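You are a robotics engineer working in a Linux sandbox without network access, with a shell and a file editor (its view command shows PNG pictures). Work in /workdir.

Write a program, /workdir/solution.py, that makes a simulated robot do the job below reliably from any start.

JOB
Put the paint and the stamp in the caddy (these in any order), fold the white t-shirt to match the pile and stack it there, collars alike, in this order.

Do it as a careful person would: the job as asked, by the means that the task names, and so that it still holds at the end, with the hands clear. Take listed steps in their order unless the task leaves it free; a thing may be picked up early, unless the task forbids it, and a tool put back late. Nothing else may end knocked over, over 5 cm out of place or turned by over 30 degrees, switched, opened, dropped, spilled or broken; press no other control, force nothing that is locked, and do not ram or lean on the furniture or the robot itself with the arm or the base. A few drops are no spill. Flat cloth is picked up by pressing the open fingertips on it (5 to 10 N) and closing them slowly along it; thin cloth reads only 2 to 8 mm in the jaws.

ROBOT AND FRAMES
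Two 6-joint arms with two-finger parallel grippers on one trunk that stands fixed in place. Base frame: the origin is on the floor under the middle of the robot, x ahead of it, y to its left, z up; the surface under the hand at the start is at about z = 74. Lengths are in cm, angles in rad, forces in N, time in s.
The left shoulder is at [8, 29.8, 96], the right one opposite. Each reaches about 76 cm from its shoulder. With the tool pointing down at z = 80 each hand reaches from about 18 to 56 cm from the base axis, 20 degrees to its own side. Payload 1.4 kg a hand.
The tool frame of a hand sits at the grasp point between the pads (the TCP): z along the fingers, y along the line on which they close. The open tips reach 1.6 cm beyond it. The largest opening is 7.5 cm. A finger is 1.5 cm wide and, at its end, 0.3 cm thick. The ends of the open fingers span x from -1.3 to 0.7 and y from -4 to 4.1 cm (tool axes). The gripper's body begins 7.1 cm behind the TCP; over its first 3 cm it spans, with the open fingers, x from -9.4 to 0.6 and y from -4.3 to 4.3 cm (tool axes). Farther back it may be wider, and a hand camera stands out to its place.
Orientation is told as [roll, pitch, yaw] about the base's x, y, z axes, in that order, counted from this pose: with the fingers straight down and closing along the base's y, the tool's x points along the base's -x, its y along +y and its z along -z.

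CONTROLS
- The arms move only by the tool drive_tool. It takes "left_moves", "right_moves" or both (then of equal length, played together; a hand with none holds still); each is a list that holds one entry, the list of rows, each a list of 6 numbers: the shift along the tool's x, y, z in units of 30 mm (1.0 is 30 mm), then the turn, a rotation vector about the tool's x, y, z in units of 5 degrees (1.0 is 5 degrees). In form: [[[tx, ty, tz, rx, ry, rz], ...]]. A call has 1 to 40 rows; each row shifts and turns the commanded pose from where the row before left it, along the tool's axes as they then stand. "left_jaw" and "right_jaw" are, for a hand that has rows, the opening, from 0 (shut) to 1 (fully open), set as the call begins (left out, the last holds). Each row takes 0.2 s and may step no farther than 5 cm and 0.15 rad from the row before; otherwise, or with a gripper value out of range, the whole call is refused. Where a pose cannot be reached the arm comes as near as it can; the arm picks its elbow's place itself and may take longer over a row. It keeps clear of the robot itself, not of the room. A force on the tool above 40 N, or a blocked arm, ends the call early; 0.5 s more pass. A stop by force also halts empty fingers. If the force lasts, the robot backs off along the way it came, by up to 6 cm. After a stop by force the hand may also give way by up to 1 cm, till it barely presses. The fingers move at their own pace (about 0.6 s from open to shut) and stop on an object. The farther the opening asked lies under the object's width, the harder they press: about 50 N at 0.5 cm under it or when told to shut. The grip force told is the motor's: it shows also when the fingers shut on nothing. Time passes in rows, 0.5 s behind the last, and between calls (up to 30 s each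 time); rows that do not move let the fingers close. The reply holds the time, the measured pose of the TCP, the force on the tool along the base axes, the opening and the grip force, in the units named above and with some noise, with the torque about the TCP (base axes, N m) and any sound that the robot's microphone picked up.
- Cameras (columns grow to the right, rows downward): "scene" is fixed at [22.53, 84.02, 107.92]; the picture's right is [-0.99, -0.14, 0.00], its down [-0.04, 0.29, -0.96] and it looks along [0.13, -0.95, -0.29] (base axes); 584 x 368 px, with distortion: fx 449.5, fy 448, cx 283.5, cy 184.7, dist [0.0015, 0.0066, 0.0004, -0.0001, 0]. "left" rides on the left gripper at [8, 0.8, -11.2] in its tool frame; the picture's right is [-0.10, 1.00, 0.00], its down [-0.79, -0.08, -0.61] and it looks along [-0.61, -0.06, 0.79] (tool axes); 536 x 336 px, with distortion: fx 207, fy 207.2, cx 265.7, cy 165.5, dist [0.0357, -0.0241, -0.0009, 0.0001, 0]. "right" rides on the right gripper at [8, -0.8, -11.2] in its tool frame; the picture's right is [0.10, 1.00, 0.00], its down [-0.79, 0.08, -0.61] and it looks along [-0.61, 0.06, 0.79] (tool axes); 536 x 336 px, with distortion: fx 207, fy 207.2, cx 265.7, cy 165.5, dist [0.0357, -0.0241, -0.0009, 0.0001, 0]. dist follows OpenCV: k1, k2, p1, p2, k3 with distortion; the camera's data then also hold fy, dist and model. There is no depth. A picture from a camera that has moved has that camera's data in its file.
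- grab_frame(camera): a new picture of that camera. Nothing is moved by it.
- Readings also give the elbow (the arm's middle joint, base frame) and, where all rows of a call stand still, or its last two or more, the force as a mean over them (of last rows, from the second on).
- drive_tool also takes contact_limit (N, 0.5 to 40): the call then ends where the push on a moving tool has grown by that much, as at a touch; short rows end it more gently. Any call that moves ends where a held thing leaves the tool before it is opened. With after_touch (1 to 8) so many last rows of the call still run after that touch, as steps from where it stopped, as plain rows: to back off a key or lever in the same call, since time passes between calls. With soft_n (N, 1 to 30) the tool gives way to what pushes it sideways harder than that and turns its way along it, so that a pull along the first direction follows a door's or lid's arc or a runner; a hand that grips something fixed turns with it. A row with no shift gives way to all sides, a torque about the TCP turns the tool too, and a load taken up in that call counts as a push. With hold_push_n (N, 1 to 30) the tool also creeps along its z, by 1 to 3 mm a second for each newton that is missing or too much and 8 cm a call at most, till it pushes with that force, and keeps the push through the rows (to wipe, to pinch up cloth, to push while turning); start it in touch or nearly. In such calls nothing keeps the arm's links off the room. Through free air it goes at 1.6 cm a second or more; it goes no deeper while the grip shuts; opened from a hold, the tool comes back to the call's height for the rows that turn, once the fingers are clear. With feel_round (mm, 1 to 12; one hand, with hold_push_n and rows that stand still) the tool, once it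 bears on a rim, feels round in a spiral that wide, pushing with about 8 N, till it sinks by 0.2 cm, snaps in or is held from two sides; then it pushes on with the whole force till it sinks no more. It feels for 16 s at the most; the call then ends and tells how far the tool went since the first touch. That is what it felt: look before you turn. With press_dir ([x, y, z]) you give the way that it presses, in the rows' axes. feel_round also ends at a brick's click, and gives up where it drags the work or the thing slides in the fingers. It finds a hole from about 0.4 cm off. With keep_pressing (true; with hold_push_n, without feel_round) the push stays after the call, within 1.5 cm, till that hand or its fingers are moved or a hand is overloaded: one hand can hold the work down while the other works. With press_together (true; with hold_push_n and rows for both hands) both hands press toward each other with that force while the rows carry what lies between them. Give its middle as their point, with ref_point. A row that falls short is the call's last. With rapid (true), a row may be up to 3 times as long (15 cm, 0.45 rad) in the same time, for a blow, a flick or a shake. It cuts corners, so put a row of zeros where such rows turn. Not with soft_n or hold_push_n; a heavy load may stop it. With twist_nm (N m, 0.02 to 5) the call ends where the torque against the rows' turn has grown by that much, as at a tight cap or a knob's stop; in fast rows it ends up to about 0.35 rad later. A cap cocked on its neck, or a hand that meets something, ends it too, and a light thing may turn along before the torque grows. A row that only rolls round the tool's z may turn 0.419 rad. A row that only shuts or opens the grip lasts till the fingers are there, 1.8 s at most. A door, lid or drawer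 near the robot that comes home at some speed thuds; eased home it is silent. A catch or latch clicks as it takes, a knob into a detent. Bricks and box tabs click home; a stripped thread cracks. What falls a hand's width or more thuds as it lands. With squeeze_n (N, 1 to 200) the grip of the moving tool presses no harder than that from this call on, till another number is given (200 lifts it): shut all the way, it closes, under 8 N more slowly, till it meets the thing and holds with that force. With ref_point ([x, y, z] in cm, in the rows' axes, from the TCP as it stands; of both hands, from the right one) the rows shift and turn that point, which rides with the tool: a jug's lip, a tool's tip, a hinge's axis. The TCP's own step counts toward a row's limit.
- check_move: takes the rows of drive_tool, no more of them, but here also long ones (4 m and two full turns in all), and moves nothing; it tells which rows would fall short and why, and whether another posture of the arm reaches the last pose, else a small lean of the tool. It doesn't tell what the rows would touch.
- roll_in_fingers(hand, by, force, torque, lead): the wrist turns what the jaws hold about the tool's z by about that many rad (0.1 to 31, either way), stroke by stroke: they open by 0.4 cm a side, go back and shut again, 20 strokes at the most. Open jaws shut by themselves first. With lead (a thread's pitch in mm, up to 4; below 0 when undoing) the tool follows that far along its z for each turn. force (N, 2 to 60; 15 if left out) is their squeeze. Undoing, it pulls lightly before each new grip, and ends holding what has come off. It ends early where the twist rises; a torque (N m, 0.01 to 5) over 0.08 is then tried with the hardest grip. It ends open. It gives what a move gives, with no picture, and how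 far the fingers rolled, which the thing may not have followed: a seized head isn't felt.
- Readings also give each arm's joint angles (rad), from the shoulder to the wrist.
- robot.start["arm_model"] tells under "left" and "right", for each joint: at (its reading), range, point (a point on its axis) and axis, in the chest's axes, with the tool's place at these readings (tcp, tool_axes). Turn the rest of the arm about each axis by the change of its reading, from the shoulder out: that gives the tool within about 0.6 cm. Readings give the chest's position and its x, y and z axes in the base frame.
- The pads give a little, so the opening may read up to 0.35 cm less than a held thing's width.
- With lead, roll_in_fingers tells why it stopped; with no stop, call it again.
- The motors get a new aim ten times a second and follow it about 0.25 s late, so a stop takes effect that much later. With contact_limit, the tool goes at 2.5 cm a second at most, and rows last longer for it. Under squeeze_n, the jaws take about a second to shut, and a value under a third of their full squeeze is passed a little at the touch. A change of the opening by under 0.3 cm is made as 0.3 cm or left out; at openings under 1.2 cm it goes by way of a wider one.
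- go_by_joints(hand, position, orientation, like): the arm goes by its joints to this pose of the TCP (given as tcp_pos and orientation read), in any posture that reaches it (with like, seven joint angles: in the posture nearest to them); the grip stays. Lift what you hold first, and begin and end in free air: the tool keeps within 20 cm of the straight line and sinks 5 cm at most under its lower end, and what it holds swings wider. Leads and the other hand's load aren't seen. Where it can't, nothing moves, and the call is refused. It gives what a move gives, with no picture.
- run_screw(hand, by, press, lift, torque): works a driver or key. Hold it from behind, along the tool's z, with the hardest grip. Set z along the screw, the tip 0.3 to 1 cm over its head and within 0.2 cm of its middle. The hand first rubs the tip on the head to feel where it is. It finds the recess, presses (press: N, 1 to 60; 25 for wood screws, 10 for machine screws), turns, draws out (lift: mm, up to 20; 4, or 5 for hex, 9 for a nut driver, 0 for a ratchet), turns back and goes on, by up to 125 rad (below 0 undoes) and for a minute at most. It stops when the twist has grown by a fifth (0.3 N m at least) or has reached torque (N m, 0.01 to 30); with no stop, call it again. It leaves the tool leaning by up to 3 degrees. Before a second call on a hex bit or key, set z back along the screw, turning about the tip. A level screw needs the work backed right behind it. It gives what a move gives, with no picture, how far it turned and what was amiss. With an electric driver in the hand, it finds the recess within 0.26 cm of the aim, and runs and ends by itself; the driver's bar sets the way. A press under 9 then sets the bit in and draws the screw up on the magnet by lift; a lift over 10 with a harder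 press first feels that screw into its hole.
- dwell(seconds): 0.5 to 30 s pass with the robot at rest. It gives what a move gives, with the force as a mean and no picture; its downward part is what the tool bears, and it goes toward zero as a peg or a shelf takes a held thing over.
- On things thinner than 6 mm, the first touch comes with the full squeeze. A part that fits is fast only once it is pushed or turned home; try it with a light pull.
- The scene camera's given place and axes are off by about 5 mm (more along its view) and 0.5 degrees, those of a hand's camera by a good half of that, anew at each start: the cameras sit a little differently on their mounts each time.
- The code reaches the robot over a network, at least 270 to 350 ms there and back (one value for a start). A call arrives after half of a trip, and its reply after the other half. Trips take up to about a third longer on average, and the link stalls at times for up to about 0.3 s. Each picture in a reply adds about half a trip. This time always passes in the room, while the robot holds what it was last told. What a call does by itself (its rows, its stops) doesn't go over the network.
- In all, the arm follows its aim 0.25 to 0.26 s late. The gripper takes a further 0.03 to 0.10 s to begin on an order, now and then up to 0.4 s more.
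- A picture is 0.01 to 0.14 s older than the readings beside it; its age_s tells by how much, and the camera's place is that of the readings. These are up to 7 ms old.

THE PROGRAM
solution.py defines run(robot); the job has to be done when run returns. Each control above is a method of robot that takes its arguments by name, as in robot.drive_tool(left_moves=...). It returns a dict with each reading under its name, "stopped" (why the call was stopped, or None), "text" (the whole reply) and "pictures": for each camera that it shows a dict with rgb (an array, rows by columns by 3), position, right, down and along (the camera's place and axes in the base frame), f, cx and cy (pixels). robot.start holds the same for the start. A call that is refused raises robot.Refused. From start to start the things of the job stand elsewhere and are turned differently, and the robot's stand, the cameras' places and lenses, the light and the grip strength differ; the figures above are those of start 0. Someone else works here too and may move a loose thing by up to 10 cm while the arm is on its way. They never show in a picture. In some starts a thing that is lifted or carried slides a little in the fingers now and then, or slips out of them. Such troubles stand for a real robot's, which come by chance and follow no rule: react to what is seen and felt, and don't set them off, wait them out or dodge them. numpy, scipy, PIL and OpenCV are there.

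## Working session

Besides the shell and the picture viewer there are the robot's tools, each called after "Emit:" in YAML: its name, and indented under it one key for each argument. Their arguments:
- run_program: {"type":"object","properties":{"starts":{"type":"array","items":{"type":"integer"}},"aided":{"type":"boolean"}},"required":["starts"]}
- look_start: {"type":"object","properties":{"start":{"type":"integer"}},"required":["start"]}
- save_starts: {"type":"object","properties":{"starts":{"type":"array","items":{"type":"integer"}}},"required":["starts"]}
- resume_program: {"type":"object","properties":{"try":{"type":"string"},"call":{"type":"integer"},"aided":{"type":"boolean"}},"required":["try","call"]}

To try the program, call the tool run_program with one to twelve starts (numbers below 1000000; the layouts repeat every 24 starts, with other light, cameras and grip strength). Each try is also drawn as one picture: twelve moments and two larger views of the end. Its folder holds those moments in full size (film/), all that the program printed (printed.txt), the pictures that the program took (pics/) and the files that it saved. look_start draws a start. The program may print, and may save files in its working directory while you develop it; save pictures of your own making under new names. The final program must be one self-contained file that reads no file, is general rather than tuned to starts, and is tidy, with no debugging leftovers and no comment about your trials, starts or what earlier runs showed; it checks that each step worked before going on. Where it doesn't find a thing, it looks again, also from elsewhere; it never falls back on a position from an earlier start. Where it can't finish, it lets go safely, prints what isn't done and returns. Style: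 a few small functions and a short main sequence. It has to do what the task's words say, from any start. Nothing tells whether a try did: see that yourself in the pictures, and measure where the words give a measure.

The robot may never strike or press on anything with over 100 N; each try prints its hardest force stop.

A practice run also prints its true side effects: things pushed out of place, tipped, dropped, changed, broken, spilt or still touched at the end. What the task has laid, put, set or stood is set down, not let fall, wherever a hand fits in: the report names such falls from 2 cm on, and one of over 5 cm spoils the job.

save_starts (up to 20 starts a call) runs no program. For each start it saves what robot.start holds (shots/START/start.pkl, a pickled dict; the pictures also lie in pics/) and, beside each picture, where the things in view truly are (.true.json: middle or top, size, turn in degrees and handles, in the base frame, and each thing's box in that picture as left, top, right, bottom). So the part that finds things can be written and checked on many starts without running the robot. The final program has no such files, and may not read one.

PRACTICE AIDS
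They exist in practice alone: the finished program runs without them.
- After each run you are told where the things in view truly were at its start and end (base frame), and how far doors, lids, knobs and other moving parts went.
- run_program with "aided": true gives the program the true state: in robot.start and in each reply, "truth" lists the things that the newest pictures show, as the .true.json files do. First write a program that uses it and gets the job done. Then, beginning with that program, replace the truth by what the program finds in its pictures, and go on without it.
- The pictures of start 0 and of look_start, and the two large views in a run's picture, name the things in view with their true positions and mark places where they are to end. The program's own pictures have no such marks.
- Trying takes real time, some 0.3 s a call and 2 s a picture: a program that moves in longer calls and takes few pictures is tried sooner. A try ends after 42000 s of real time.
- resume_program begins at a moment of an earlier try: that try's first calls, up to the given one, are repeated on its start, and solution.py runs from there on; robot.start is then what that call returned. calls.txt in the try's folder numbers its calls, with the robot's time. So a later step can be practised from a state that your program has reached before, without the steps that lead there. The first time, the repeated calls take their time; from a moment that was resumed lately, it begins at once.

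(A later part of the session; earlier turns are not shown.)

```bash
cd /workdir/dev; cat p5_things.py p6_stow.py
```

```text
# ---------------------------------------------------------------- finding the rigid things

def rounded_box(half_length, half_width, corner, height):
    arcs = np.arange(0.1, 6.3, np.pi / 12)
    outline = np.sign(way(arcs).T) * [half_length - corner, half_width - corner] + corner * way(arcs).T
    return np.column_stack([outline, np.full(len(arcs), height)])


def turned_shape(*rings):
    return np.vstack([rounded_box(radius, radius, radius, height) for radius, height in rings])


class Kind:
    """What a thing looks like: its colour, the hull of its coloured parts, its half width and height."""

    def __init__(self, name, colour, hull, radius, height, loose=False):
        self.name, self.colour, self.hull = name, colour, hull
        self.radius, self.height, self.loose = radius, height, loose


PAINT = Kind("paint", scarlet, turned_shape((1.5, 0), (1.5, 5.2), (1.1, 5.8)), 1.5, 9.4, loose=True)
STAMP = Kind("stamp", wooden, turned_shape((1.9, 0), (1.9, 1.3), (1.4, 5), (0.8, 6.1)), 1.9, 6.2, loose=True)
CADDY = Kind("caddy", teal, np.vstack([rounded_box(6.3, 4.05, 1, 0), rounded_box(6.5, 4.25, 1, 3.5)]), 4.25, 3.5)
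PILE = Kind("pile", yellow, np.vstack([rounded_box(11.5, 9.5, 0.7, h) for h in (0.3, 3.9)]), 9.5, 4.2)


class Thing:
    """A rigid thing where it was seen: the middle of its footprint and the heading of its long side."""

    def __init__(self, kind, place, lying=False):
        self.kind, self.xy, self.yaw, self.lying = kind, np.array(place[:2]), place[2], lying
        self.stretch = np.array([*place[3:], 1, 1, 1])[:3]
        self.misfit = np.inf

    def hull(self):
        points = self.kind.hull * self.stretch
        if self.lying:
            points = (points - 3.1 * UP) @ turn([0, -np.pi / 2, 0]) + self.kind.radius * UP
        return points @ turn(-UP * self.yaw) + at(self.xy, 0)

    def posts(self):
        """Upright cylinders (x, y, radius, height) that stand for it as an obstacle."""
        kind = self.kind
        if not kind.loose:
            length, width = np.abs(kind.hull[:, :2]).max(0) - 2
            posts = [(a, b, 2.1, kind.height) for a in np.linspace(-length, length, 5) for b in (-width, 0, width)]
        elif self.lying:
            posts = [(a, 0, kind.radius if a < 2 else 0.8, 2 * kind.radius) for a in (-1.4, 1.4, kind.height - 3.9)]
        else:
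            posts = [(0, 0, kind.radius, kind.height)]
        return np.array([(*(self.xy + a * way(self.yaw) + b * perp(way(self.yaw))), r, h) for a, b, r, h in posts])


def coloured(view, kind):
    """The pixels that may show a kind: the print on the pile and the stamp's red rubber don't count."""
    hues = view.hues()
    mask = kind.colour(hues) * view.clear
    if kind.loose:
        mask = mask * (cv2.blur(1.0 * yellow(hues), (25, 25)) < 0.2)
    if kind is PAINT:
        labels = cv2.connectedComponents(mask)[1]
        rims = cv2.dilate(labels.astype(np.uint16), np.ones((9, 9))) * (labels == 0)
        wood, rim = (np.bincount(rims.ravel(), w.ravel(), labels.max() + 1) for w in (wooden(hues), rims > 0))
        mask = mask * (wood < 0.25 * rim + 1)[labels]
    return mask


def likely_place(views, kind, table):
    """Where most views show the colour of a kind, with little of it round about."""
    grid, height, votes, count = table.grid, min(0.6 * kind.height, 4.5), 0.0, 0.3
    for view in views:
        eye = view.camera()[0]
        behind = eye[:2] + (grid.xy - eye[:2]) * (eye[2] - TABLE) / (eye[2] - TABLE - height)
        on_table = grid.value(table.inside, behind) > 0.5
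        votes = votes + on_table * view.sample(coloured(view, kind), grid.points(height))
        count = count + on_table * view.sample(view.clear, grid.points(height))
    near, round_about = (cv2.GaussianBlur(votes / count, (0, 0), k * kind.radius / grid.cell) for k in (0.6, 2.5))
    score = near - round_about
    return grid.place(np.unravel_index(np.argmax(score), score.shape)) if score.max() > 0.08 else None


def tangents(view, kind, xy):
    """Directions in the picture and how far the thing near xy reaches along them, where its edge is in sight."""
    hues, mask = view.hues(), coloured(view, kind)
    reach = 4.5 if kind.loose else kind.radius
    near = np.column_stack(view.pixels(turned_shape((reach, 0), (reach, min(kind.height, 6))) + at(xy, 0)))
    if np.abs(near).max() >= 999:
        return None
    region = cv2.fillConvexPoly(np.zeros_like(mask), cv2.convexHull(near.astype(np.int32)), 1) > 0
    labels = cv2.connectedComponents(mask)[1]
    within = np.bincount(labels[region], minlength=labels.max() + 1) * (np.arange(labels.max() + 1) > 0)
    keep = (within > max(6, 0.02 * within.max())) & (within > (0.5 if kind.loose else 0) * np.bincount(labels.ravel()))
    pixels = np.argwhere(keep[labels])[:, ::-1]
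    if not len(pixels):
        return None
    hidden = (view.clear == 0) | (hues[..., 2] < -1.9)
    hidden = cv2.dilate(hidden.astype(np.uint8), np.ones((7, 7))) > 0
    corners = cv2.convexHull(pixels.astype(np.int32))[:, 0]
    directions = way(np.arange(24) * np.pi / 12).T
    ends = corners[np.argmax(corners @ directions.T, 0)]
    seen = ~hidden[ends[:, 1], ends[:, 0]]
    return (directions[seen], (ends * directions).sum(1)[seen] + 0.5) if seen.sum() >= 5 else None


def find(views, kind, table):
    """The place at which a kind's hull fits its outline in the views best; None if it isn't in sight."""
    xy = likely_place(views, kind, table)
    sights = [(v, v.camera(), tangents(v, kind, xy)) for v in views] if xy is not None else []
    sights = [s for s in sights if s[2] is not None]
    if not sights:
        return None

    def misfit(place, lying):
        hull = Thing(kind, place, lying).hull()
        gaps = [((np.column_stack(view.pixels(hull, camera, float)) @ directions.T).max(0) - ends) / 207
                * min(np.linalg.norm(hull[0] - camera[0]), 30) for view, camera, (directions, ends) in sights]
        return np.concatenate(gaps + [np.array(place[3:]) - 1])

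    starts = [(yaw, bool(kind.loose)) for yaw in np.arange(0, 6, 1.57) / (1 if kind.loose else 2)]
    found = []
    for yaw, lying in [(0.0, False)] * bool(kind.loose) + starts:
        fit = least_squares(misfit, [*xy, yaw] + [1, 1, 1] * (kind is PILE), args=(lying,), loss="soft_l1",
                            f_scale=0.2, max_nfev=25, ftol=1e-3)
        found.append(Thing(kind, fit.x, lying))
        found[-1].misfit = np.mean(np.minimum(np.abs(fit.fun), 1.5)) + 0.08 * lying
    return min(found, key=lambda thing: thing.misfit)


class Table:
    """The table top as far as it was seen: how far inside its edge each place lies."""

    def __init__(self, views):
        self.grid = Grid((-15, -90), (90, 65), 0.5)
        hues, seen = from_above(views, self.grid, 0)
        cells = np.argwhere(largest(self.grid.opened(bare(hues) & (seen > 0), 1.5)))
        top = cv2.fillConvexPoly(np.zeros(seen.shape, np.uint8), cv2.convexHull(cells[:, ::-1].astype(np.int32)), 1)
        self.inside = -self.grid.distance(np.pad(top[1:-1, 1:-1], 1) > 0)


# ---------------------------------------------------------------- the paint and the stamp

def look_at(rig, xy, twists=(-0.6, 0.6)):
    """Pictures of a place from above, taken by the nearer hand."""
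    hand, views = nearer(xy), []
    for twist in twists:
        pose = vantage(rig, hand, xy, twist=twist)
        if pose is not None:
            rig.travel({hand: pose, other(hand): parked(other(hand))}, jaws={hand: 7.5})
            views.append(rig.look(hand))
    return views


def locate(rig, table, kind, near=None):
    """Look for a thing near a place, then all over the table, and note it as an obstacle."""
    for attempt in range(4):
        if near is None:
            thing = find(tour(rig), kind, table)
        else:
            thing = find(look_at(rig, near), kind, table)
            if thing and thing.misfit < 0.6 and np.linalg.norm(thing.xy - near) < (5 if attempt < 2 else 15):
                rig.obstacles[kind.name] = thing.posts()
                return thing
        near = thing.xy if thing else None
    raise Failed(f"the {kind.name} was not found")


def margin_in(caddy, thing):
    """How far a thing stays from the caddy's walls, on their inside."""
    posts = thing.posts()
    inside = np.abs((posts[:, :2] - caddy.xy) @ turn(UP * caddy.yaw)[:2, :2])
    return ([6.0, 3.8] - inside - posts[:, 2:3]).min()


def berth(caddy, thing, stowed):
    """The thing as it is to end in the caddy: clear of the walls and of what is there, and toward an end."""
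    def worth(goal):
        gaps = [np.linalg.norm(a[:2] - b[:2]) - a[2] - b[2] for a in goal.posts() for t in stowed for b in t.posts()]
        return min([margin_in(caddy, goal), 1.2] + [0.5 * gap for gap in gaps]) + 0.02 * np.linalg.norm(goal.xy - caddy.xy)

    yaw = caddy.yaw + np.pi * (np.cos(caddy.yaw - thing.yaw) < 0)
    spots = [caddy.xy + a * way(yaw) + b * perp(way(yaw)) for a in np.arange(-3.6, 3.7, 0.3) for b in np.arange(-1.5, 1.6, 0.5)]
    return max((Thing(thing.kind, [*xy, yaw], thing.lying) for xy in spots), key=worth)


def holds_for(rig, thing, goal):
    """The hand, and its poses at the thing and at its goal, that leave the most room."""
    height = thing.kind.radius + 0.3 if thing.lying else 4.7
    plans = []
    for hand in HANDS:
        for tilt in np.arange(0, 0.85, 0.14):
            def worth(xy, yaw):
                poses = [(at(xy, height + lift), attitude(yaw, tilt)) for lift in (0.4, 7)]
                return min(0.15, *[rig.room(hand, pose, 5.5) for pose in poses]) - 0.02 * abs(wrap(yaw - azimuth(hand, xy)))

            if thing.lying:
                yaws = max([(thing.yaw + k, goal.yaw + k) for k in (0, np.pi)],
                           key=lambda pair: min(worth(thing.xy, pair[0]), worth(goal.xy, pair[1])))
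            else:
                yaws = [max(azimuth(hand, t.xy) + np.arange(-1.5, 1.6, 0.5), key=lambda yaw: worth(t.xy, yaw))
                        for t in (thing, goal)]
            room = min(worth(thing.xy, yaws[0]), worth(goal.xy, yaws[1]))
            plans.append((room - 0.05 * tilt, hand, height, tilt, yaws))
    return max(plans, key=lambda plan: plan[0])[1:]


def carry(rig, hand, thing, goal, height, tilt, yaws):
    """Take a held thing to above its goal, no higher than what stands in the way asks for."""
    posts = np.vstack(list(rig.obstacles.values()))
    ends = [wrap(yaw - azimuth(hand, t.xy)) + azimuth(hand, t.xy) for yaw, t in zip(yaws, (thing, goal))]
    poses = []
    for share in np.linspace(0, 1, 2 + int(np.linalg.norm(goal.xy - thing.xy) / 3)):
        xy, R = thing.xy + share * (goal.xy - thing.xy), attitude(ends[0] + share * (ends[1] - ends[0]), tilt)
        near = np.linalg.norm(posts[:, :2] - xy, axis=1) - posts[:, 2] < 10
        poses.append((at(xy, height + 1.8 + posts[near, 3].max(initial=0)), R))
    return rig.move({hand: poses}, step=3.5)


def pick_up(rig, hand, thing, height, R):
    """Look once more from just above a thing and take it; false if it has moved or isn't held."""
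    rig.travel({hand: (at(thing.xy, 13), R), other(hand): parked(other(hand))}, jaws={hand: 7.5})
    seen = find([rig.look(hand)], thing.kind, rig.table)
    if not seen or np.linalg.norm(seen.xy - thing.xy) > 2 or seen.misfit > 0.6:
        return False
    thing.xy = (thing.xy + seen.xy) / 2
    grasp = at(thing.xy, height), R
    if not rig.move({hand: [(at(thing.xy, 13), R), grasp]}, step=2, jaws={hand: 6.2}):
        return False
    rig.settle({hand: grasp}, 0.4)
    rig.grip({hand: 0}, rows=6, squeeze_n=16)
    return 1.6 < rig.opening(hand) < 4.3


def put_in_caddy(rig, thing, caddy, stowed):
    """One go at taking a thing to the caddy and setting it down in it."""
    goal = berth(caddy, thing, stowed)
    del rig.obstacles[thing.kind.name]
    walls = rig.obstacles.pop("caddy")
    hand, height, tilt, yaws = holds_for(rig, thing, goal)
    rig.obstacles["caddy"] = walls
    held = pick_up(rig, hand, thing, height, attitude(yaws[0], tilt))
    width = rig.opening(hand)
    for _ in range(3):
        if not (held and carry(rig, hand, thing, goal, height, tilt, yaws) and rig.opening(hand) > 1.4):
            break
        seen = find([rig.look(hand)], CADDY, rig.table)
        if seen and seen.misfit < 0.6 and np.linalg.norm(seen.xy - caddy.xy) > 1.5:
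            thing.xy, yaws[0], caddy = goal.xy, yaws[1], seen
            goal = berth(caddy, thing, [])
            continue
        R = attitude(yaws[1], tilt)
        rig.settle({hand: (at(goal.xy, rig.pose(hand)[0][2] - TABLE), R)}, 0.3)
        rig.move({hand: [(at(goal.xy, height + 1.5), R)]}, step=1.5)
        rig.move({hand: [(at(goal.xy, height - 0.1), R)]}, step=0.6, pressing=True)
        break
    rig.grip({hand: min(width + 1.6, 7.5)}, squeeze_n=200)
    p, R = rig.pose(hand)
    rig.move({hand: [(at(p, 13.5), R)]}, step=2.5)
    return p[:2]


def stow(rig, things):
    """Put the stamp and the paint in the caddy, and see that they are in it."""
    for _ in range(8):
        caddy = things[CADDY]
        stowed = [things[k] for k in (STAMP, PAINT) if margin_in(caddy, things[k]) > -1.5]
        waiting = [things[k] for k in (STAMP, PAINT) if things[k] not in stowed]
        if not waiting:
            return
        kind = waiting[0].kind
        place = put_in_caddy(rig, waiting[0], caddy, stowed)
        things[kind] = locate(rig, rig.table, kind, place)
        things[CADDY] = locate(rig, rig.table, CADDY, caddy.xy)
    raise Failed("the paint and the stamp are not both in the caddy")
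```

```bash
cd /workdir/dev; cat p7_cloth.py p8_plan.py
```

```text
# ---------------------------------------------------------------- handling cloth

STIFFNESS = np.array([9000.0, 9000.0, 3000.0])


class Missed(Exception):
    """A hand did not get where it was to go, or has no cloth in it."""


def tips_at(xy, height, R):
    """The pose that has the lowest point of the shut fingertips at a height over a place."""
    return at(xy, height + 0.8 * abs(R[2, 0])) - R @ [-0.3, 0, TIP], R


def tips(rig, hand):
    p, R = rig.pose(hand)
    return p + R @ [-0.3, 0, TIP] - (TABLE + 0.8 * abs(R[2, 0])) * UP


def pressed(hand, pose, force):
    """The aim at which the soft joints push straight down with a force at a read pose."""
    q = joints(hand, *pose)[0]
    links, R = chain(hand, q)
    levers = (pose[0] - links[:3])[:, :2] @ way(q[0])
    bent, bent_axes = chain(hand, q + np.r_[0, force * levers / STIFFNESS, 0, 0])
    return pose[0] + bent[-1] - links[-1], bent_axes @ R.T @ pose[1]


def pinch_options(hand, xy, yaw, leeway):
    """Cost and pose of pinches with level fingertips that shut across a heading, give or take a leeway."""
    offs = np.linspace(-leeway, leeway, 1 + 2 * int(leeway / 0.24))
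    twists = [(abs(wrap(turned - azimuth(hand, xy))), off, turned) for off in offs for turned in (yaw + off, yaw + off + np.pi)]
    return [(0.01 * twist + 0.04 * abs(off) + 0.04 * abs(tilt - 0.3), tips_at(xy, 1.5, attitude(turned, tilt)))
            for twist, off, turned in twists if twist < 2.2 for tilt in np.arange(-0.48, 0.85, 0.12)]


def plan_pinch(rig, spots, leeway, hands=HANDS):
    """For each hand the place and tool axes of the best way to pinch at spots (place, heading), and its room."""
    plans = []
    for order in permutations(hands, len(spots)):
        poses, room = choose(rig, {h: pinch_options(h, xy, yaw, leeway) for h, (xy, yaw) in zip(order, spots)}, 4.0)
        plans.append(({h: (xy, poses[h][1]) for h, (xy, yaw) in zip(order, spots)}, room))
    return max(plans, key=lambda plan: plan[1])


def expect(rig, places, within):
    for hand, place in places.items():
        if np.linalg.norm(tips(rig, hand) - place) > within:
            raise Missed(f"the {hand} hand fell short")


def pinch(rig, spots, width=3.5, force=6.0, height=0.0):
    """Press open fingertips on cloth, shut them and lift a little; spots hold a place and tool axes for each hand."""
    above = {h: tips_at(xy, height + 3.5, R) for h, (xy, R) in spots.items()}
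    idle = {h: parked(h) for h in HANDS if h not in spots and not holding(rig, h)}
    rig.travel(above | idle, jaws={h: width for h in spots})
    expect(rig, {h: [*xy, height + 3.5] for h, (xy, R) in spots.items()}, 2.5)
    rig.move({h: [tips_at(xy, height + 2, R)] for h, (xy, R) in spots.items()}, step=2.5)
    touch = {h: rig.as_read(h, tips_at(xy, height, R)) for h, (xy, R) in spots.items()}
    rig.drive({h: [between(rig.aim[h], p, 0.5), p] + [pressed(h, p, force * k / 3) for k in (1, 2, 3)]
               for h, p in touch.items()}, pressing=True)
    rig.grip({h: 0 for h in spots}, rows=1)
    rig.move({h: [tips_at(xy, height + 2.5, R)] for h, (xy, R) in spots.items()}, step=1.2, jaws={h: 0 for h in spots})
    if not all(holding(rig, h) for h in spots):
        raise Missed("a pinch is empty")


def holding(rig, hand):
    return 0.1 < rig.opening(hand) < 2.4


def twist_of(hand, pose):
    """How far a tool is turned about its own axis from its arm's heading."""
    across = perp(way(azimuth(hand, pose[0]))) @ (pose[1] @ DOWN)[:2]
    return float(np.arctan2(across[0], across[1]))


def carrying_options(hand, point, twist, lean, slant):
    """Cost and pose of ways to have the fingertips at a point (x, y, height), leaning outward and slanting as wished."""
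    bearing = azimuth(hand, point)
    return [(0.03 * (abs(tilt - lean) - share * np.linalg.norm(slant)),
             tips_at(point, point[2], turn(np.r_[-share * perp(slant), 0]) @ attitude(bearing + twist, tilt, bearing)))
            for share in ((1, 0.5, 0) if np.any(slant) else (0,)) for tilt in np.arange(-0.6, 1.9, 0.1)]


def sweep(rig, paths, yaws=None, lean=0.3, slant=(0.0, 0.0), step=3.5, within=5.0, **options):
    """Carry what the hands hold along paths of (x, y, height), in step; yaws and slant are those at the end."""
    paths = {h: np.vstack([tips(rig, h), path]) for h, path in paths.items()}
    lengths = np.max([np.linalg.norm(np.diff(path, axis=0), axis=1) for path in paths.values()], 0)
    marks = np.r_[0, np.cumsum(lengths)]
    first = {h: twist_of(h, rig.pose(h)) for h in paths}
    last = {h: np.clip(wrap(yaws[h] - azimuth(h, paths[h][-1])) if yaws else first[h], -1.8, 1.8) for h in paths}
    stops = []
    for s in np.concatenate([np.linspace(a, b, 2 + int((b - a) / 12))[1:] for a, b in zip(marks, marks[1:])]):
        share = s / marks[-1]
        poses, room = choose(rig, {h: carrying_options(h, [np.interp(s, marks, c) for c in path.T],
                                                       first[h] + share * (last[h] - first[h]), lean, share * np.array(slant))
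                                   for h, path in paths.items()}, 2.0)
        stops.append(poses)
        log('   stop', room, len(poses) > 1 and apart(poses), *[p[1][:, 2] for p in poses.values()]) #DEV
    rig.move({h: [poses[h] for poses in stops] for h in paths}, step=step, swing=0.14, **options)
    expect(rig, {h: path[-1] for h, path in paths.items()}, within)
    if not all(holding(rig, h) for h in paths):
        raise Missed("the cloth has slipped out")


def let_go(rig, hands, width=3.5):
    rig.grip({h: width for h in hands}, rows=1)
    rig.move({h: [raised(h, rig.pose(h), rig.pose(h)[0][2] + 8)] for h in hands})


# ---------------------------------------------------------------- seeing the shirt

class Sight:
    """The shirt from above."""

    def __init__(self, rig, views, near, height=0.5):
        self.views, self.grid = views, Grid(np.array(near[:2]) - 42, np.array(near[:2]) + 42, 0.25)
        self.hues, self.seen = from_above(views, self.grid, height)
        self.on_table = rig.table.grid.value(rig.table.inside, self.grid.xy) > 0.3
        cloth = self.grid.opened(white(self.hues) & (self.seen > 0) & self.on_table, 0.5)
        self.mask = ndimage.binary_fill_holes(largest(self.grid.closed(cloth, 0.75)))
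        self.cells = self.grid.xy[self.mask]
        self.area = len(self.cells) * self.grid.cell ** 2
        self.middle = self.cells.mean(0) if self.area else np.array(near[:2])

    def blind_spot(self):
        """The middle of the largest patch on or beside the shirt that no picture shows well."""
        blind = (self.grid.distance(self.mask) < 2) & (self.seen < 0.011) & self.on_table & (self.grid.xy[..., 0] > 18)
        blind = largest(blind)
        return self.grid.xy[blind].mean(0) if blind.sum() * self.grid.cell ** 2 > 3 else None

    def corner(self, direction, near=None, inset=1.9):
        """Where to pinch the corner that sticks out farthest in a direction, and the heading in which it points."""
        cells = self.cells if near is None else self.cells[np.linalg.norm(self.cells - near, axis=1) < 8]
        if not len(cells):
            raise Missed("no cloth where it was expected")
        tip = cells[cells @ direction > (cells @ direction).max() - 0.3].mean(0)
        outward = unit(tip - self.cells[np.linalg.norm(self.cells - tip, axis=1) < 4.5].mean(0))
        return tip - inset * outward, heading(outward)


def see_shirt(rig, near, height=0.5):
    """Take pictures until the whole shirt has been seen."""
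    views, spot = [], near
    for twist in (0.0, 0.0, 0.7, -0.7, 0.0, 1.2, -1.2):
        hand = nearer(spot)
        pose = vantage(rig, hand, spot, 36, twist)
        if pose is not None:
            rig.travel({hand: pose, other(hand): parked(other(hand))}, jaws={hand: 7.5})
            views.append(rig.look(hand))
        sight = Sight(rig, views, near, height)
        spot = sight.blind_spot()
        if spot is None:
            break
    return sight


# ---------------------------------------------------------------- choosing where to work

class Site:
    """A frame on the table, or an array of them."""

    def __init__(self, origin, angle):
        self.origin, self.angle = np.asarray(origin, float), angle
        self.ahead = np.stack([np.cos(angle), np.sin(angle)], -1)
        self.aside = self.ahead[..., ::-1] * [-1, 1]

    def __call__(self, ahead, aside):
        return self.origin + ahead * self.ahead + aside * self.aside

    def local(self, xy):
        return np.stack([(xy - self.origin) @ self.ahead, (xy - self.origin) @ self.aside], -1)


def off_shelf(xy):
    x, y = xy[..., 0] - 16, abs(xy[..., 1]) - 43.5
    return np.hypot(np.maximum(x, 0), np.maximum(y, 0)) + np.minimum(np.maximum(x, y), 0)


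class Space:
    """By how many cm places on the table are free, or within the reach of a hand."""

    def __init__(self, rig):
        self.grid, self.inside = rig.table.grid, rig.table.inside
        posts = np.vstack(list(rig.obstacles.values()))
        self.clear = (np.linalg.norm(self.grid.xy[..., None, :] - posts[:, :2], axis=-1) - posts[:, 2]).min(-1)
        self.open = np.minimum.reduce([self.inside, self.clear - 1, off_shelf(self.grid.xy) - 2])

    def free(self, xy):
        return self.grid.value(self.open + 30, xy) - 30

    def reach(self, hand, xy, height=0.0):
        radius = np.linalg.norm(xy - BASE[hand][:2], axis=-1)
        margins = [np.interp(height, [0, 8, 45, 60], [64, 72, 71, 61]) - radius, radius - 18, off_shelf(xy) - 7]
        return np.minimum.reduce(margins + [self.grid.value(self.clear, xy) - 5] * (height < 12))

    def uncrossed(self, places):
        """How much wider the two arms stay apart than they must, seen from above."""
        left, right = ([BASE[h][:2] + share * (places[h] - BASE[h][:2]) for share in (0.4, 0.6, 0.8, 1)] for h in HANDS)
        return np.min([np.linalg.norm(a - b, axis=-1) for a in left for b in right], 0) - 17

    def both_reach(self, a, b):
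        """The margin of a pinch at two places at once, by whichever hands do it better."""
        return np.max([np.min([self.reach("left", p), self.reach("right", q), self.uncrossed({"left": p, "right": q})], 0)
                       for p, q in ((a, b), (b, a))], 0)

    def best(self, margins):
        """The site that leaves the widest margins, and the least of them."""
        x, y, angle = np.meshgrid(np.arange(10, 78, 2.0), np.arange(-74, 56, 2.0), np.arange(36) * np.pi / 18)
        sites = Site(np.column_stack([x.ravel(), y.ravel()]), angle.ravel())
        margins = np.array(margins(sites))
        k = np.argmin(np.exp(-np.clip(margins, -60, 60) / 2.5).sum(0))
        return Site(sites.origin[k], sites.angle[k]), margins[:, k].min()
```

```bash
cd /workdir/dev; cat e6.py e7.py devtools.py x0_begin.py x1_util.py sheet.py
```

```text
# template: (along from hem, across)
HALF=np.array([(0,16.5),(13,16.5),(26,16.5),(24,22.5),(33,25),(38,16.5),(41,6)])
OUTLINE=np.vstack([HALF,HALF[::-1]*[1,-1]])
CORNER={'h':(0,16.5),'H':(0,-16.5),'s':(33,-25),'S':(33,25)}
def hung(a,b):
    """template points as (distance below the held line, along the line from its middle toward a)"""
    a,b=np.array(CORNER[a],float),np.array(CORNER[b],float); u=unit(a-b); m=(a+b)/2
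    f=lambda p: np.stack([abs((np.asarray(p)-m)@perp(u)),(np.asarray(p)-m)@u],-1)
    return f
def trail(rig,hand,run=36):
    sp=Space(rig); pk=other(hand)
    def margins(s):
        return [sp.reach(hand,s(0,0),56),sp.reach(hand,s(run,0),56-run)]+[sp.reach(pk,s(a,0))-3 for a in(2,12)]+[sp.free(s(a,b)) for a,b in((-3,0),(10,10),(10,-10),(run,8),(run,-8))]+[sp.uncrossed({hand:s(run,0),pk:s(a,0)}) for a in(4,12)]
    site,m=sp.best(margins); log('trail',hand,site.origin,site.angle,m)
    p=tips(rig,hand)
    sweep(rig,{hand:[(*(p[:2]+site(0,0))/2,45),(*site(0,0),57)]},{hand:azimuth(hand,site(0,0))})
    snap(rig,'scene',f's{rig.robot.n}')
    sweep(rig,{hand:[(*site(8,0),50),(*site(run,0),57-run)]})
    me=tips(rig,hand); views=[]; near=site(8,0)
    for k in range(3):
        poses=[p for tw in(0,.6,-.6,1.2,-1.2) for d in(32,) for p in[vantage(rig,pk,near,d,tw)] if p is not None]
        pose=max(poses,key=lambda p:min(6,apart({pk:p,hand:rig.pose(hand)})))
        rig.travel({pk:pose},jaws={pk:7.5}); views.append(rig.look(pk))
        sh=Sight(rig,views,near); xy,yaw=sh.corner(-site.ahead)
        if np.linalg.norm(xy-near)<7: break
        near=xy
    length=np.linalg.norm(xy-me[:2])+me[2]
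    t=draw(rig,sh,f'o{rig.robot.n}',[(xy,yaw)]); log('LENGTH',length,'tip',xy,'hand',me)
    pinch(rig,{pk:(xy,pinch_attitude(rig,pk,xy,yaw,1.0)[1])})
    return length
def draw(rig,sh,name,spots=()):
    g=sh.grid; im=gridlines(show(sh.hues,sh.seen),g); t=rig.robot.shirt()
    if t:
        for k,p in enumerate(t['own_corners']+[t['neck']]): cv2.putText(im,'hHsSn'[k],np.array(topx(g,p))+[-3,3],0,.35,(255,0,0))
        log('TRUTH',name,t['own_corners'],t['neck'],t['lies_open'],t['top_z'],'area',sh.area,{k:v for k,v in t.items() if k not in('name','centre','corners','top_z','own_corners','lies_open','neck','box')})
    for xy,yaw in spots: cv2.line(im,topx(g,xy+1.75*perp(way(yaw))),topx(g,xy-1.75*perp(way(yaw))),(0,0,255),1)
    cv2.imwrite(name+'.png',im); save(name,(rig,sh.views,t)); return t
def spread(rig,f,nominal,length,nxt=None,left_side=None):
    """f maps template->(below, along toward the left hand's corner)"""
    sp=Space(rig); best=None
    for sg in (1,-1) if left_side is None else (left_side,):
        P=lambda s,p: s(-f(p)[0],sg*f(p)[1])
        def margins(s):
            ends=lambda d:{'left':s(-d,sg*nominal/2),'right':s(-d,-sg*nominal/2)}
            m=[sp.reach(h,xy,z) for d,z in((length+6,length+3),(0,0)) for h,xy in ends(d).items()]+[sp.uncrossed(ends(d)) for d in(0,length+6)]
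            m+=[sp.free(P(s,p)) for p in OUTLINE]+[sp.free(P(s,(20,0)))]+[sp.free(s(-length-5,b)) for b in(-10,10)]
            if nxt: m+=[sp.both_reach(*[P(s,CORNER[c]) for c in nxt])]
            else: m+=[np.maximum(*[sp.reach(h,P(s,c)) for h in HANDS]) for c in CORNER.values()]+[sp.reach('right',P(s,(19,0)))-10]
            return m
        site,m=sp.best(margins)
        if best is None or m>best[0]: best=m,site,sg
    m,site,sg=best; log('spread',site.origin,site.angle,sg,m)
    pair=lambda gap,*pts:{h:[(*site(-d,k*sg*gap/2),z) for d,z in pts] for h,k in zip(HANDS,(1,-1))}
    a,b=tips(rig,'left'),tips(rig,'right'); gap=max(min(np.linalg.norm(a-b),nominal-4),nominal-9)
    top=(length+6,length+4)
    yaws={}
    for h,k in zip(HANDS,(1,-1)):
        y=heading(site.ahead+k*sg*site.aside); yaws[h]=y+np.pi*(abs(wrap(y-azimuth(h,site(0,k*sg*gap/2))))>np.pi/2)
    goal=pair(gap,top)
    sweep(rig,{h:[(*(0.75*tips(rig,h)[:2]+0.25*np.array(goal[h][0][:2])),max(tips(rig,h)[2],length*0.7)),goal[h][0]] for h in HANDS},yaws,within=9)
    while True:
        got=np.linalg.norm(tips(rig,'left')-tips(rig,'right')); log('gap',gap,got)
        if gap-got>2.6 or gap>nominal+8: break
        gap+=3.5; sweep(rig,pair(gap,top),pressing=True,within=9)
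    snap(rig,'scene',f's{rig.robot.n}'); t=rig.robot.shirt(); log('HUNG',t and (t['own_corners'],t['neck']))
    sweep(rig,pair(got+0.5,(length-4,length-6),(5,3),(0,1.0)),yaws,pressing=True)
    let_go(rig,HANDS)
    return site(-length/2,0)
def take_two(rig,sh,spots):
    sp=Space(rig)
    order=max((spots,spots[::-1]),key=lambda o:min(sp.reach('left',o[0][0]),sp.reach('right',o[1][0]),sp.uncrossed({'left':o[0][0],'right':o[1][0]})))
    pinch(rig,{h:(xy,pinch_attitude(rig,h,xy,yaw,1.0)[1]) for h,(xy,yaw,*_) in zip(HANDS,order)})
    return order
def named(t): return {k:np.array(p[:2]) for k,p in zip('hHsSn',t['own_corners']+[t['neck']])}
def unfold(rig,c,V):
    sh=see_shirt(rig,c); t=draw(rig,sh,'o0')
    ex=unit(named(t)['n']-t['centre'][:2])
    xy,yaw=sh.corner([unit(ex-0.4*perp(ex)),perp(ex),-ex][V%3])
    hand='left' if V%2 else 'right'
    if Space(rig).reach(hand,xy)<3: hand=other(hand)
    pinch(rig,{hand:(xy,pinch_attitude(rig,hand,xy,yaw,1.0)[1])})
    for k in range(3):
        if trail(rig,hand)>47: break
        if k<2: let_go(rig,[hand]); rig.travel({hand:parked(hand)}); hand=other(hand)
    snap(rig,'scene',f's{rig.robot.n}'); t=rig.robot.shirt()
    held=['hHsS'[int(np.argmin(np.linalg.norm(np.array(t['own_corners'])-[0,0,74]-tips(rig,h),axis=1)))] for h in HANDS]; log('HELD',held)
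    if set(held) not in({'h','s'},{'H','S'},{'s','S'}): held=['h','s']
    if set(held)!={'s','S'}:
        c=spread(rig,hung(*held),49,31,'sS')
        sh=see_shirt(rig,c); C=named(rig.robot.shirt())
        spots=[sh.corner(unit(C[k]-sh.middle),C[k])+(k,) for k in 'sS']; draw(rig,sh,f'o{rig.robot.n}',[s[:2] for s in spots])
        held=[s[2] for s in take_two(rig,sh,spots)]
    c=spread(rig,hung(*held),45,34,'hH')
    for k in range(2):
        sh=see_shirt(rig,c); C=named(rig.robot.shirt()); down=unit(C['h']+C['H']-C['s']-C['S'])
        spots=[sh.corner(unit(down+unit(C[k]-C[k.swapcase()])),C[k],1.5)+(k,) for k in 'hH']; draw(rig,sh,f'o{rig.robot.n}',[s[:2] for s in spots])
        held=[s[2] for s in take_two(rig,sh,spots)]
        c=spread(rig,hung(*held),29,39,None,1 if held[0]=='h' else -1)
        sh=see_shirt(rig,c); t=draw(rig,sh,f'o{rig.robot.n}')
        if t['lies_open']>0.8: return sh,t
    raise Failed('not open')
def turn_over(rig,edge,inward,dist,mode,rest=1.2,width=None,hands=HANDS):
    """edge point, unit inward, distance of the edge from the fold line"""
    inset,w,eff={'E1':(0.6,4.0,2.6),'E2':(2.2,3.2,3.8),'R':(1.3,3.2,2.0)}[mode]; w=width or w
    xy=edge+inset*inward; yaw=heading(inward)+(0 if mode=='R' else np.pi/2); d=dist-eff
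    goal=edge+(dist+d-0.8)*inward; sp=Space(rig)
    hand=max(hands,key=lambda h:min(sp.reach(h,xy),sp.reach(h,goal)+3,12)+20*pinch_attitude(rig,h,xy,yaw)[0])
    worth,R=pinch_attitude(rig,hand,xy,yaw,0.3); log('turn_over',mode,hand,xy,goal,worth)
    pinch(rig,{hand:(xy,R)},w)
    top=min(0.6*d+2,12)
    sweep(rig,{hand:[(*(xy+s*(goal-xy)),z) for s,z in((0.3,top),(0.7,top),(1,rest+1),(1,rest))]},{hand:heading(R[:,1])-np.pi/2},lean=0.15,step=2.5)
    let_go(rig,[hand],3.0)
def fold(rig,sh,t,V,things):
    C=named(t); hem=(C['h']+C['H'])/2; site=Site(hem,heading((C['s']+C['S'])/2-hem)); L=site.local(sh.cells)
    lo=np.percentile(L[abs(L[:,1])<13,0],0.7); hi=L[:,0].max(); mid=L[(L[:,0]>lo+6)&(L[:,0]<lo+16),1]; mid=(mid.max()+mid.min())/2
    site=Site(site(0,mid),site.angle); log('frame',site.origin,site.angle,lo,hi,mid)
    mode=['E1','E2','R'][V//2%3]
    for sg in(1,-1):
        for part in (('sleeve','hem') if V%2==0 else ('hem','sleeve')):
            L=site.local(sh.cells)*[1,sg]
            band=L[L[:,0]>hi-20] if part=='sleeve' else L[abs(L[:,0]-lo-4)<1]
            e=band[band[:,1]>band[:,1].max()-(2 if part=='sleeve' else 0.3)]; a=e[:,0].mean(); b=band[abs(band[:,0]-a)<1,1].max()
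            if b>10.5: turn_over(rig,site(a,sg*b),-sg*site.aside,b-9,mode)
            sh=see_shirt(rig,sh.middle); t=draw(rig,sh,f'f{rig.robot.n}')
    L=site.local(sh.cells); lo=L[abs(L[:,1])<2,0].min(); hi=L[:,0].max()
    m2=['E1','R'][V//6%2]
    turn_over(rig,site(lo,0),site.ahead,hi-21.5-lo,m2,2.2,7 if m2=='R' else 5)
    sh=see_shirt(rig,sh.middle,1.0); t=draw(rig,sh,f'f{rig.robot.n}')
    L=site.local(sh.cells); lo=L[abs(L[:,1])<4,0].min(); band=L[L[:,0]<lo+6,1]; xy=site(lo+1.0,(band.max()+band.min())/2)
    pile=things[PILE]; tp=[x for x in rig.robot.piles if x['centre'][2]>76][0]; collar=np.radians(tp['yaw']+90); goal=Site(tp['centre'][:2],collar); hand='right'
    y0=min((site.angle+np.pi/2,site.angle-np.pi/2),key=lambda y:max(abs(wrap(y-azimuth(hand,xy))),abs(wrap(y+collar-site.angle-np.pi-azimuth(hand,goal(-11,0))))))
    R=max((attitude(y0,tl) for tl in np.arange(-.24,.5,.12)),key=lambda R:min(0.1,rig.room(hand,tips_at(xy,0,R),6))+0.05*R[2,2]*-1)
    log('crease',xy,y0,rig.room(hand,tips_at(xy,0,R),6))
    pinch(rig,{hand:(xy,R)},6.0,5.0)
    y1=y0+collar-site.angle-np.pi
    sweep(rig,{hand:[(*(xy+5*site.ahead),14),(*(xy+15*site.ahead),29)]},{hand:y0},lean=0)
    snap(rig,'scene',f's{rig.robot.n}')
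    sweep(rig,{hand:[(*goal(13,0),29)]},{hand:y1},lean=0)
    snap(rig,'scene',f's{rig.robot.n}')
    sweep(rig,{hand:[(*goal(5,0),20),(*goal(-6,0),9),(*goal(-10,0),5.5)]},{hand:y1},lean=0,step=2)
    let_go(rig,[hand],5)
    rig.table.inside+=0
    sh=see_shirt(rig,goal.origin,5.0); t=draw(rig,sh,f'f{rig.robot.n}')
def run(robot):
    rig,things,c=begin(robot); V=variant()
    rig.obstacles.pop('shirt')
    try:
        for k in range(2):
            try: sh,t=unfold(rig,c,V+k); break
            except Missed as e:
                log('MISSED',e); let_go(rig,HANDS); c=np.array(rig.robot.shirt()['centre'][:2]) if rig.robot.shirt() else c
        else: return
        fold(rig,sh,t,V,things)
    except Exception as e:
        import traceback; log(traceback.format_exc()); print('EXC',e)
def take_pair(rig,spots,width=3.0,force=6.0,leeway=0.5,dry=False):
    plan,room=plan_pinch(rig,spots,leeway)
    log('take_pair',room,apart({h:tips_at(xy,0,R) for h,(xy,R) in plan.items()}),{h:(xy,R[:,2],round(yaw_of(R),2)) for h,(xy,R) in plan.items()})
    if not dry: pinch(rig,plan,width,force)
    return plan
def yaw_of(R): return heading(R[:,1])-np.pi/2
def tuck(rig,ends,out,drop,width=3.0,pull=0.6,slant=0.0,over=0.5):
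    along=unit(ends[1]-ends[0]); yaw=heading(perp(out))
    plan=take_pair(rig,[(e,yaw) for e in ends],width)
    mid=(ends[0]+ends[1])/2
    P=lambda *pts:{h:[(*(xy+pull*unit(xy-mid)+u*out),z) for u,z in pts] for h,(xy,R) in plan.items()}
    yaws={h:yaw_of(R) for h,(xy,R) in plan.items()}
    sweep(rig,P((-0.5*drop,0.7*drop+2),(-drop-1,drop+2)),yaws,lean=0.1,step=3,pressing=True)
    snap(rig,'scene',f's{rig.robot.n}'); log('HUNG',rig.robot.shirt()['own_corners'])
    sweep(rig,P((-0.6*drop-2,0.5*drop+1),(-4,2.5),(over,0.8)),yaws,lean=0.1,slant=-slant*out,step=2.5,pressing=True)
    snap(rig,'scene',f's{rig.robot.n}')
    rig.grip({h:2.2 for h in HANDS},rows=1)
    rig.move({h:[(rig.pose(h)[0]+np.r_[0.5*out,2],rig.pose(h)[1]),raised(h,(rig.pose(h)[0]+np.r_[0.5*out,0],rig.pose(h)[1]),TABLE+8)] for h in HANDS})
def frame(sh,t):
    C=named(t); hem=(C['h']+C['H'])/2; site=Site(hem,heading(C['n']-hem))
    for _ in range(2):
        L=site.local(sh.cells); lo=np.percentile(L[abs(L[:,1])<13,0],0.7); m=[]
        for a in(5,20):
            b=L[abs(L[:,0]-lo-a)<1.5,1]; m.append(site(lo+a,(b.max()+b.min())/2))
        site=Site(m[0],heading(m[1]-m[0]))
    return site
def run(robot):
    rig,views,t=resumed(robot,'013_start232/o201')
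    sh=Sight(rig,views,t['centre']); site=frame(sh,t); log('frame',site.origin,site.angle)
    for sg in(1,-1):
        L=site.local(sh.cells)*[1,sg]; band=L[abs(L[:,1]-9)<0.5,0]
        ends=[site(band.min()+1.1,sg*7.8),site(band.max()-1.3,sg*8.4)]
        tuck(rig,ends,sg*site.aside,L[:,1].max()-8,3.6)
        sh=see_shirt(rig,sh.middle); t=draw(rig,sh,f'f{rig.robot.n}',[(e,site.angle) for e in ends])
    L=site.local(sh.cells); a=L[:,0].max()-22.8; band=L[abs(L[:,0]-a)<0.7,1]
    ends=[site(a,band.min()+1.2),site(a,band.max()-1.2)]; out=-site.ahead
    plan=take_pair(rig,[(e,heading(perp(out))) for e in ends],4.5,leeway=0.25); mid=(ends[0]+ends[1])/2
    P=lambda *pts:{h:[(*(xy+0.5*unit(xy-mid)+u*out),z) for u,z in pts] for h,(xy,R) in plan.items()}
    yaws={h:yaw_of(R) for h,(xy,R) in plan.items()}
    sweep(rig,P((-5,8),(-11,12.5)),yaws,lean=0.1,step=3,pressing=True)
    snap(rig,'scene',f's{rig.robot.n}'); log('HUNG',rig.robot.shirt()['own_corners'])
    sweep(rig,P((-3,9),(5,7)),yaws,lean=0.1,step=2.5,pressing=True)
    snap(rig,'scene',f's{rig.robot.n}'); log('HUNG',rig.robot.shirt()['own_corners'])
    sweep(rig,P((12,3),(16,1.2)),yaws,lean=0.1,step=2.5,slant=-0.4*out,pressing=True)
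    snap(rig,'scene',f's{rig.robot.n}')
    let_go(rig,HANDS,2.8)
    sh=see_shirt(rig,mid+5*out,1.5); t=draw(rig,sh,f'f{rig.robot.n}')


# ---- development only
import time as _time, pickle as _pickle, builtins as _b, os as _os
np.set_printoptions(precision=2, suppress=True, linewidth=200)
def log(*a):
    with open('log.txt','a') as f: _b.print(*a,file=f)
class Spy:
    def __init__(s,robot):
        s._r=robot; s.start=robot.start; s.Refused=robot.Refused; s.n=0; s.t0=_time.time(); s.truth=robot.start.get('truth'); s.rig=None; s.tag=''; s.piles=[]; s.last=None
    def __getattr__(s,name):
        def f(**kw):
            r=getattr(s._r,name)(**kw); s.n+=1
            if r.get('truth'):
                s.truth=r['truth']; s.piles=[t for t in s.truth if 'yellow' in t['name'] and t['centre'][2]>76] or s.piles; s.last=next((t for t in s.truth if t['name'].startswith('white')),s.last)
            if 'left_tcp_pos' in r:
                hs=[h for h in HANDS if h+'_moves' in kw] or HANDS
                extra=[l[:170] for l in r['text'].split('\n') if not l.startswith(('left_','right_','t:','chest','left joints','right joints'))]
                def P(h):
                    R=Rotation.from_euler('xyz',r[h+'_orientation']).as_matrix()@DOWN
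                    return corrected(h,(np.array(r[h+'_tcp_pos']),R),s.rig.error[h])[0] if s.rig else 0
                import inspect
                who='/'.join(fr.function for fr in inspect.stack(0)[1:7][::-1] if fr.function not in('drive','run','<module>','f','_run_code','_run_module_as_main'))
                log(f"#{s.n} t={r['t']} w={_time.time()-s.t0:.0f} {who[-40:]}",*[f"| {h[0]} {P(h)} F{r[h+'_force']} o{r[h+'_opening']} g{r[h+'_gripper_force']}" for h in hs],*extra)
            return r
        return f
    def shirt(s):
        return s.last
def _strip(o):
    import copy
    return o
def save(name,obj):
    class P(_pickle.Pickler):
        def persistent_id(s,o):
            return 'robot' if isinstance(o,Spy) else 'K'+o.name.upper() if isinstance(o,Kind) else None
        def reducer_override(s,o):
            if type(o).__module__==Rig.__module__ and not isinstance(o,type) and hasattr(o,'__dict__') and not callable(o):
                d=dict(o.__dict__)
                if isinstance(o,View):
                    for k in('shade','rgb','clear','known_hues'): d.pop(k)
                if isinstance(o,Rig): d['now']={k:v for k,v in d['now'].items() if k!='pictures'}
                if isinstance(o,Grid): d['shape']=d.pop('xy').shape[:2]
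                if isinstance(o,Table): d['inside']=d['inside'].astype('f2')
                return (dict,(),None,None,iter(list(d.items())+[('__cls__',type(o).__name__)]))
            return NotImplemented
    with open(name+'.pkl','wb') as f: P(f).dump(obj)
def load(path,robot=None):
    class U(_pickle.Unpickler):
        def persistent_load(s,pid): return robot if pid=='robot' else globals()[pid[1:]]
    memo={}; views=[]
    def fix(o):
        if id(o) in memo: return memo[id(o)]
        if isinstance(o,dict) and '__cls__' in o:
            c=globals()[o['__cls__']]; n=c.__new__(c); memo[id(o)]=n
            n.__dict__.update({k:fix(v) for k,v in o.items() if k!='__cls__'})
            if c is View: views.append(n)
            if c is Grid and 'shape' in o: n.xy=n.low+n.cell*np.stack(np.meshgrid(*map(np.arange,n.shape),indexing='ij'),-1)
            if c is Table: n.inside=n.inside.astype(float)
            return n
        if isinstance(o,dict): return {k:fix(v) for k,v in o.items()}
        if isinstance(o,(list,tuple)): return type(o)(fix(v) for v in o)
        return o
    raw=U(open(path,'rb')).load(); out=fix(raw)
    for v in views:
        rgb=np.asarray(v.lens['rgb'],np.float32)+4; v.shade=np.log(rgb.mean(2)); v.rgb=cv2.GaussianBlur(rgb,(0,0),0.8); v.clear=v.unhidden(); v.known_hues=None
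    return out
def show(hues,seen=None):
    """hue raster -> BGR picture with x up, y left"""
    r,b,l=np.moveaxis(hues,-1,0); c=np.stack([b+0.1,0*r,r+0.36],-1); c=np.exp(c-c.max(-1,keepdims=True)+l[...,None]+5.2)
    im=np.clip(c*1.15,0,255).astype('u1')
    if seen is not None: im[seen<=0]=0
    return np.ascontiguousarray(im[::-1,::-1])
def topx(grid,xy):
    i,j=(np.asarray(xy)[:2]-grid.low)/grid.cell; H,W=grid.xy.shape[:2]
    return int(round(W-1-j)),int(round(H-1-i))
def gridlines(im,grid,step=10):
    hi=grid.xy[-1,-1]
    for x in np.arange(np.ceil(grid.low[0]/step)*step,hi[0],step):
        for y in np.arange(np.ceil(grid.low[1]/step)*step,hi[1],step):
            cv2.circle(im,topx(grid,(x,y)),1,(0,0,0),-1)
        cv2.putText(im,f'{x:.0f}',(0,topx(grid,(x,0))[1]+4),0,.35,(0,255,0))
    for y in np.arange(np.ceil(grid.low[1]/step)*step,hi[1],step): cv2.putText(im,f'{y:.0f}',(topx(grid,(0,y))[0]-8,im.shape[0]-3),0,.35,(0,255,0))
    return im
def snap(rig,cam,name):
    cv2.imwrite(name+'.png',rig.robot.grab_frame(camera=cam)['pictures'][cam]['rgb'][:,:,::-1])

_look=Rig.look
def _look2(rig,hand):
    v=_look(rig,hand); _os.makedirs('v',exist_ok=True); save(f'v/{rig.robot.n:03d}',v); return v
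Rig.look=_look2

def begin(robot):
    robot=Spy(robot); rig=Rig(robot); robot.rig=rig
    views,left=survey(rig); log('left over',left)
    rig.table=Table(views)
    things={k:find(views,k,rig.table) for k in (PILE,CADDY,STAMP,PAINT)}
    for k,t in things.items():
        if t is None or t.misfit>0.6: things[k]=t=locate(rig,rig.table,k,t and t.xy)
        rig.obstacles[k.name]=t.posts(); log(k.name,t.xy,t.yaw,t.lying,t.misfit)
    g=rig.table.grid; hues,seen=from_above(views,g,2)
    heap=largest(g.opened(white(hues)&(seen>0)&(rig.table.inside>1),1.5))
    rig.obstacles['shirt']=np.array([(*xy,1.5,6) for xy in g.xy[::5,::5][heap[::5,::5]]])
    save('survey',(rig,views))
    try: stow(rig,things)
    except Failed as e: print('FAILED',e)
    return rig,things,g.xy[heap].mean(0)

def variant(): return int(_os.getcwd().split('start')[-1])//24


def draw(rig,sh,name,spots=()):
    g=sh.grid; im=gridlines(show(sh.hues,sh.seen),g); t=rig.robot.shirt()
    if t:
        for k,p in enumerate(t['own_corners']+[t['neck']]): cv2.putText(im,'hHsSn'[k],np.array(topx(g,p))+[-3,3],0,.35,(255,0,0))
        log('TRUTH',name,t['own_corners'],t['neck'],t['lies_open'],t['top_z'],'area',sh.area,{k:v for k,v in t.items() if k not in('name','centre','corners','top_z','own_corners','lies_open','neck','box')})
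    for xy,yaw in spots: cv2.line(im,topx(g,xy+1.75*perp(way(yaw))),topx(g,xy-1.75*perp(way(yaw))),(0,0,255),1)
    cv2.imwrite(name+'.png',im); save(name,(rig,sh.views,t)); return t
def named(t): return {k:np.array(p[:2]) for k,p in zip('hHsSn',t['own_corners']+[t['neck']])}
def resumed(robot,path):
    robot=Spy(robot); rig,views,t=load('/workdir/runs/'+path+'.pkl',robot); robot.rig=rig; robot.last=t
    rig.now=robot.start; rig.aim={h:rig.read(h) for h in HANDS}
    return rig,views,t
#!/usr/bin/env python3
"""sheet.py rundir [pattern-top] : top views in a row, scene snaps below"""
import sys,os,re,glob,cv2,numpy as np,subprocess
d=sys.argv[1]; key=lambda f:int(re.findall(r'(\d+)\.png',f)[0])
F=sorted(glob.glob(d+'/[fo][0-9]*.png'),key=key); S=sorted(glob.glob(d+'/s[0-9]*.png'),key=key)
rows=[]
if F:
    subprocess.run(['python3','/workdir/dev/crop.py','4','2.0','25']+F); rows.append(cv2.imread('/workdir/dev/v.png'))
T=[cv2.resize(cv2.imread(f)[20:270,50:400],(400,286),interpolation=cv2.INTER_CUBIC) for f in S]
for t,f in zip(T,S): cv2.putText(t,os.path.basename(f)[:-4],(4,14),0,.5,(0,255,255))
while len(T)%4: T.append(T[0]*0)
rows+=[np.hstack(T[i:i+4]) for i in range(0,len(T),4)]
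cv2.imwrite('/workdir/dev/v.png',np.vstack(rows))
```

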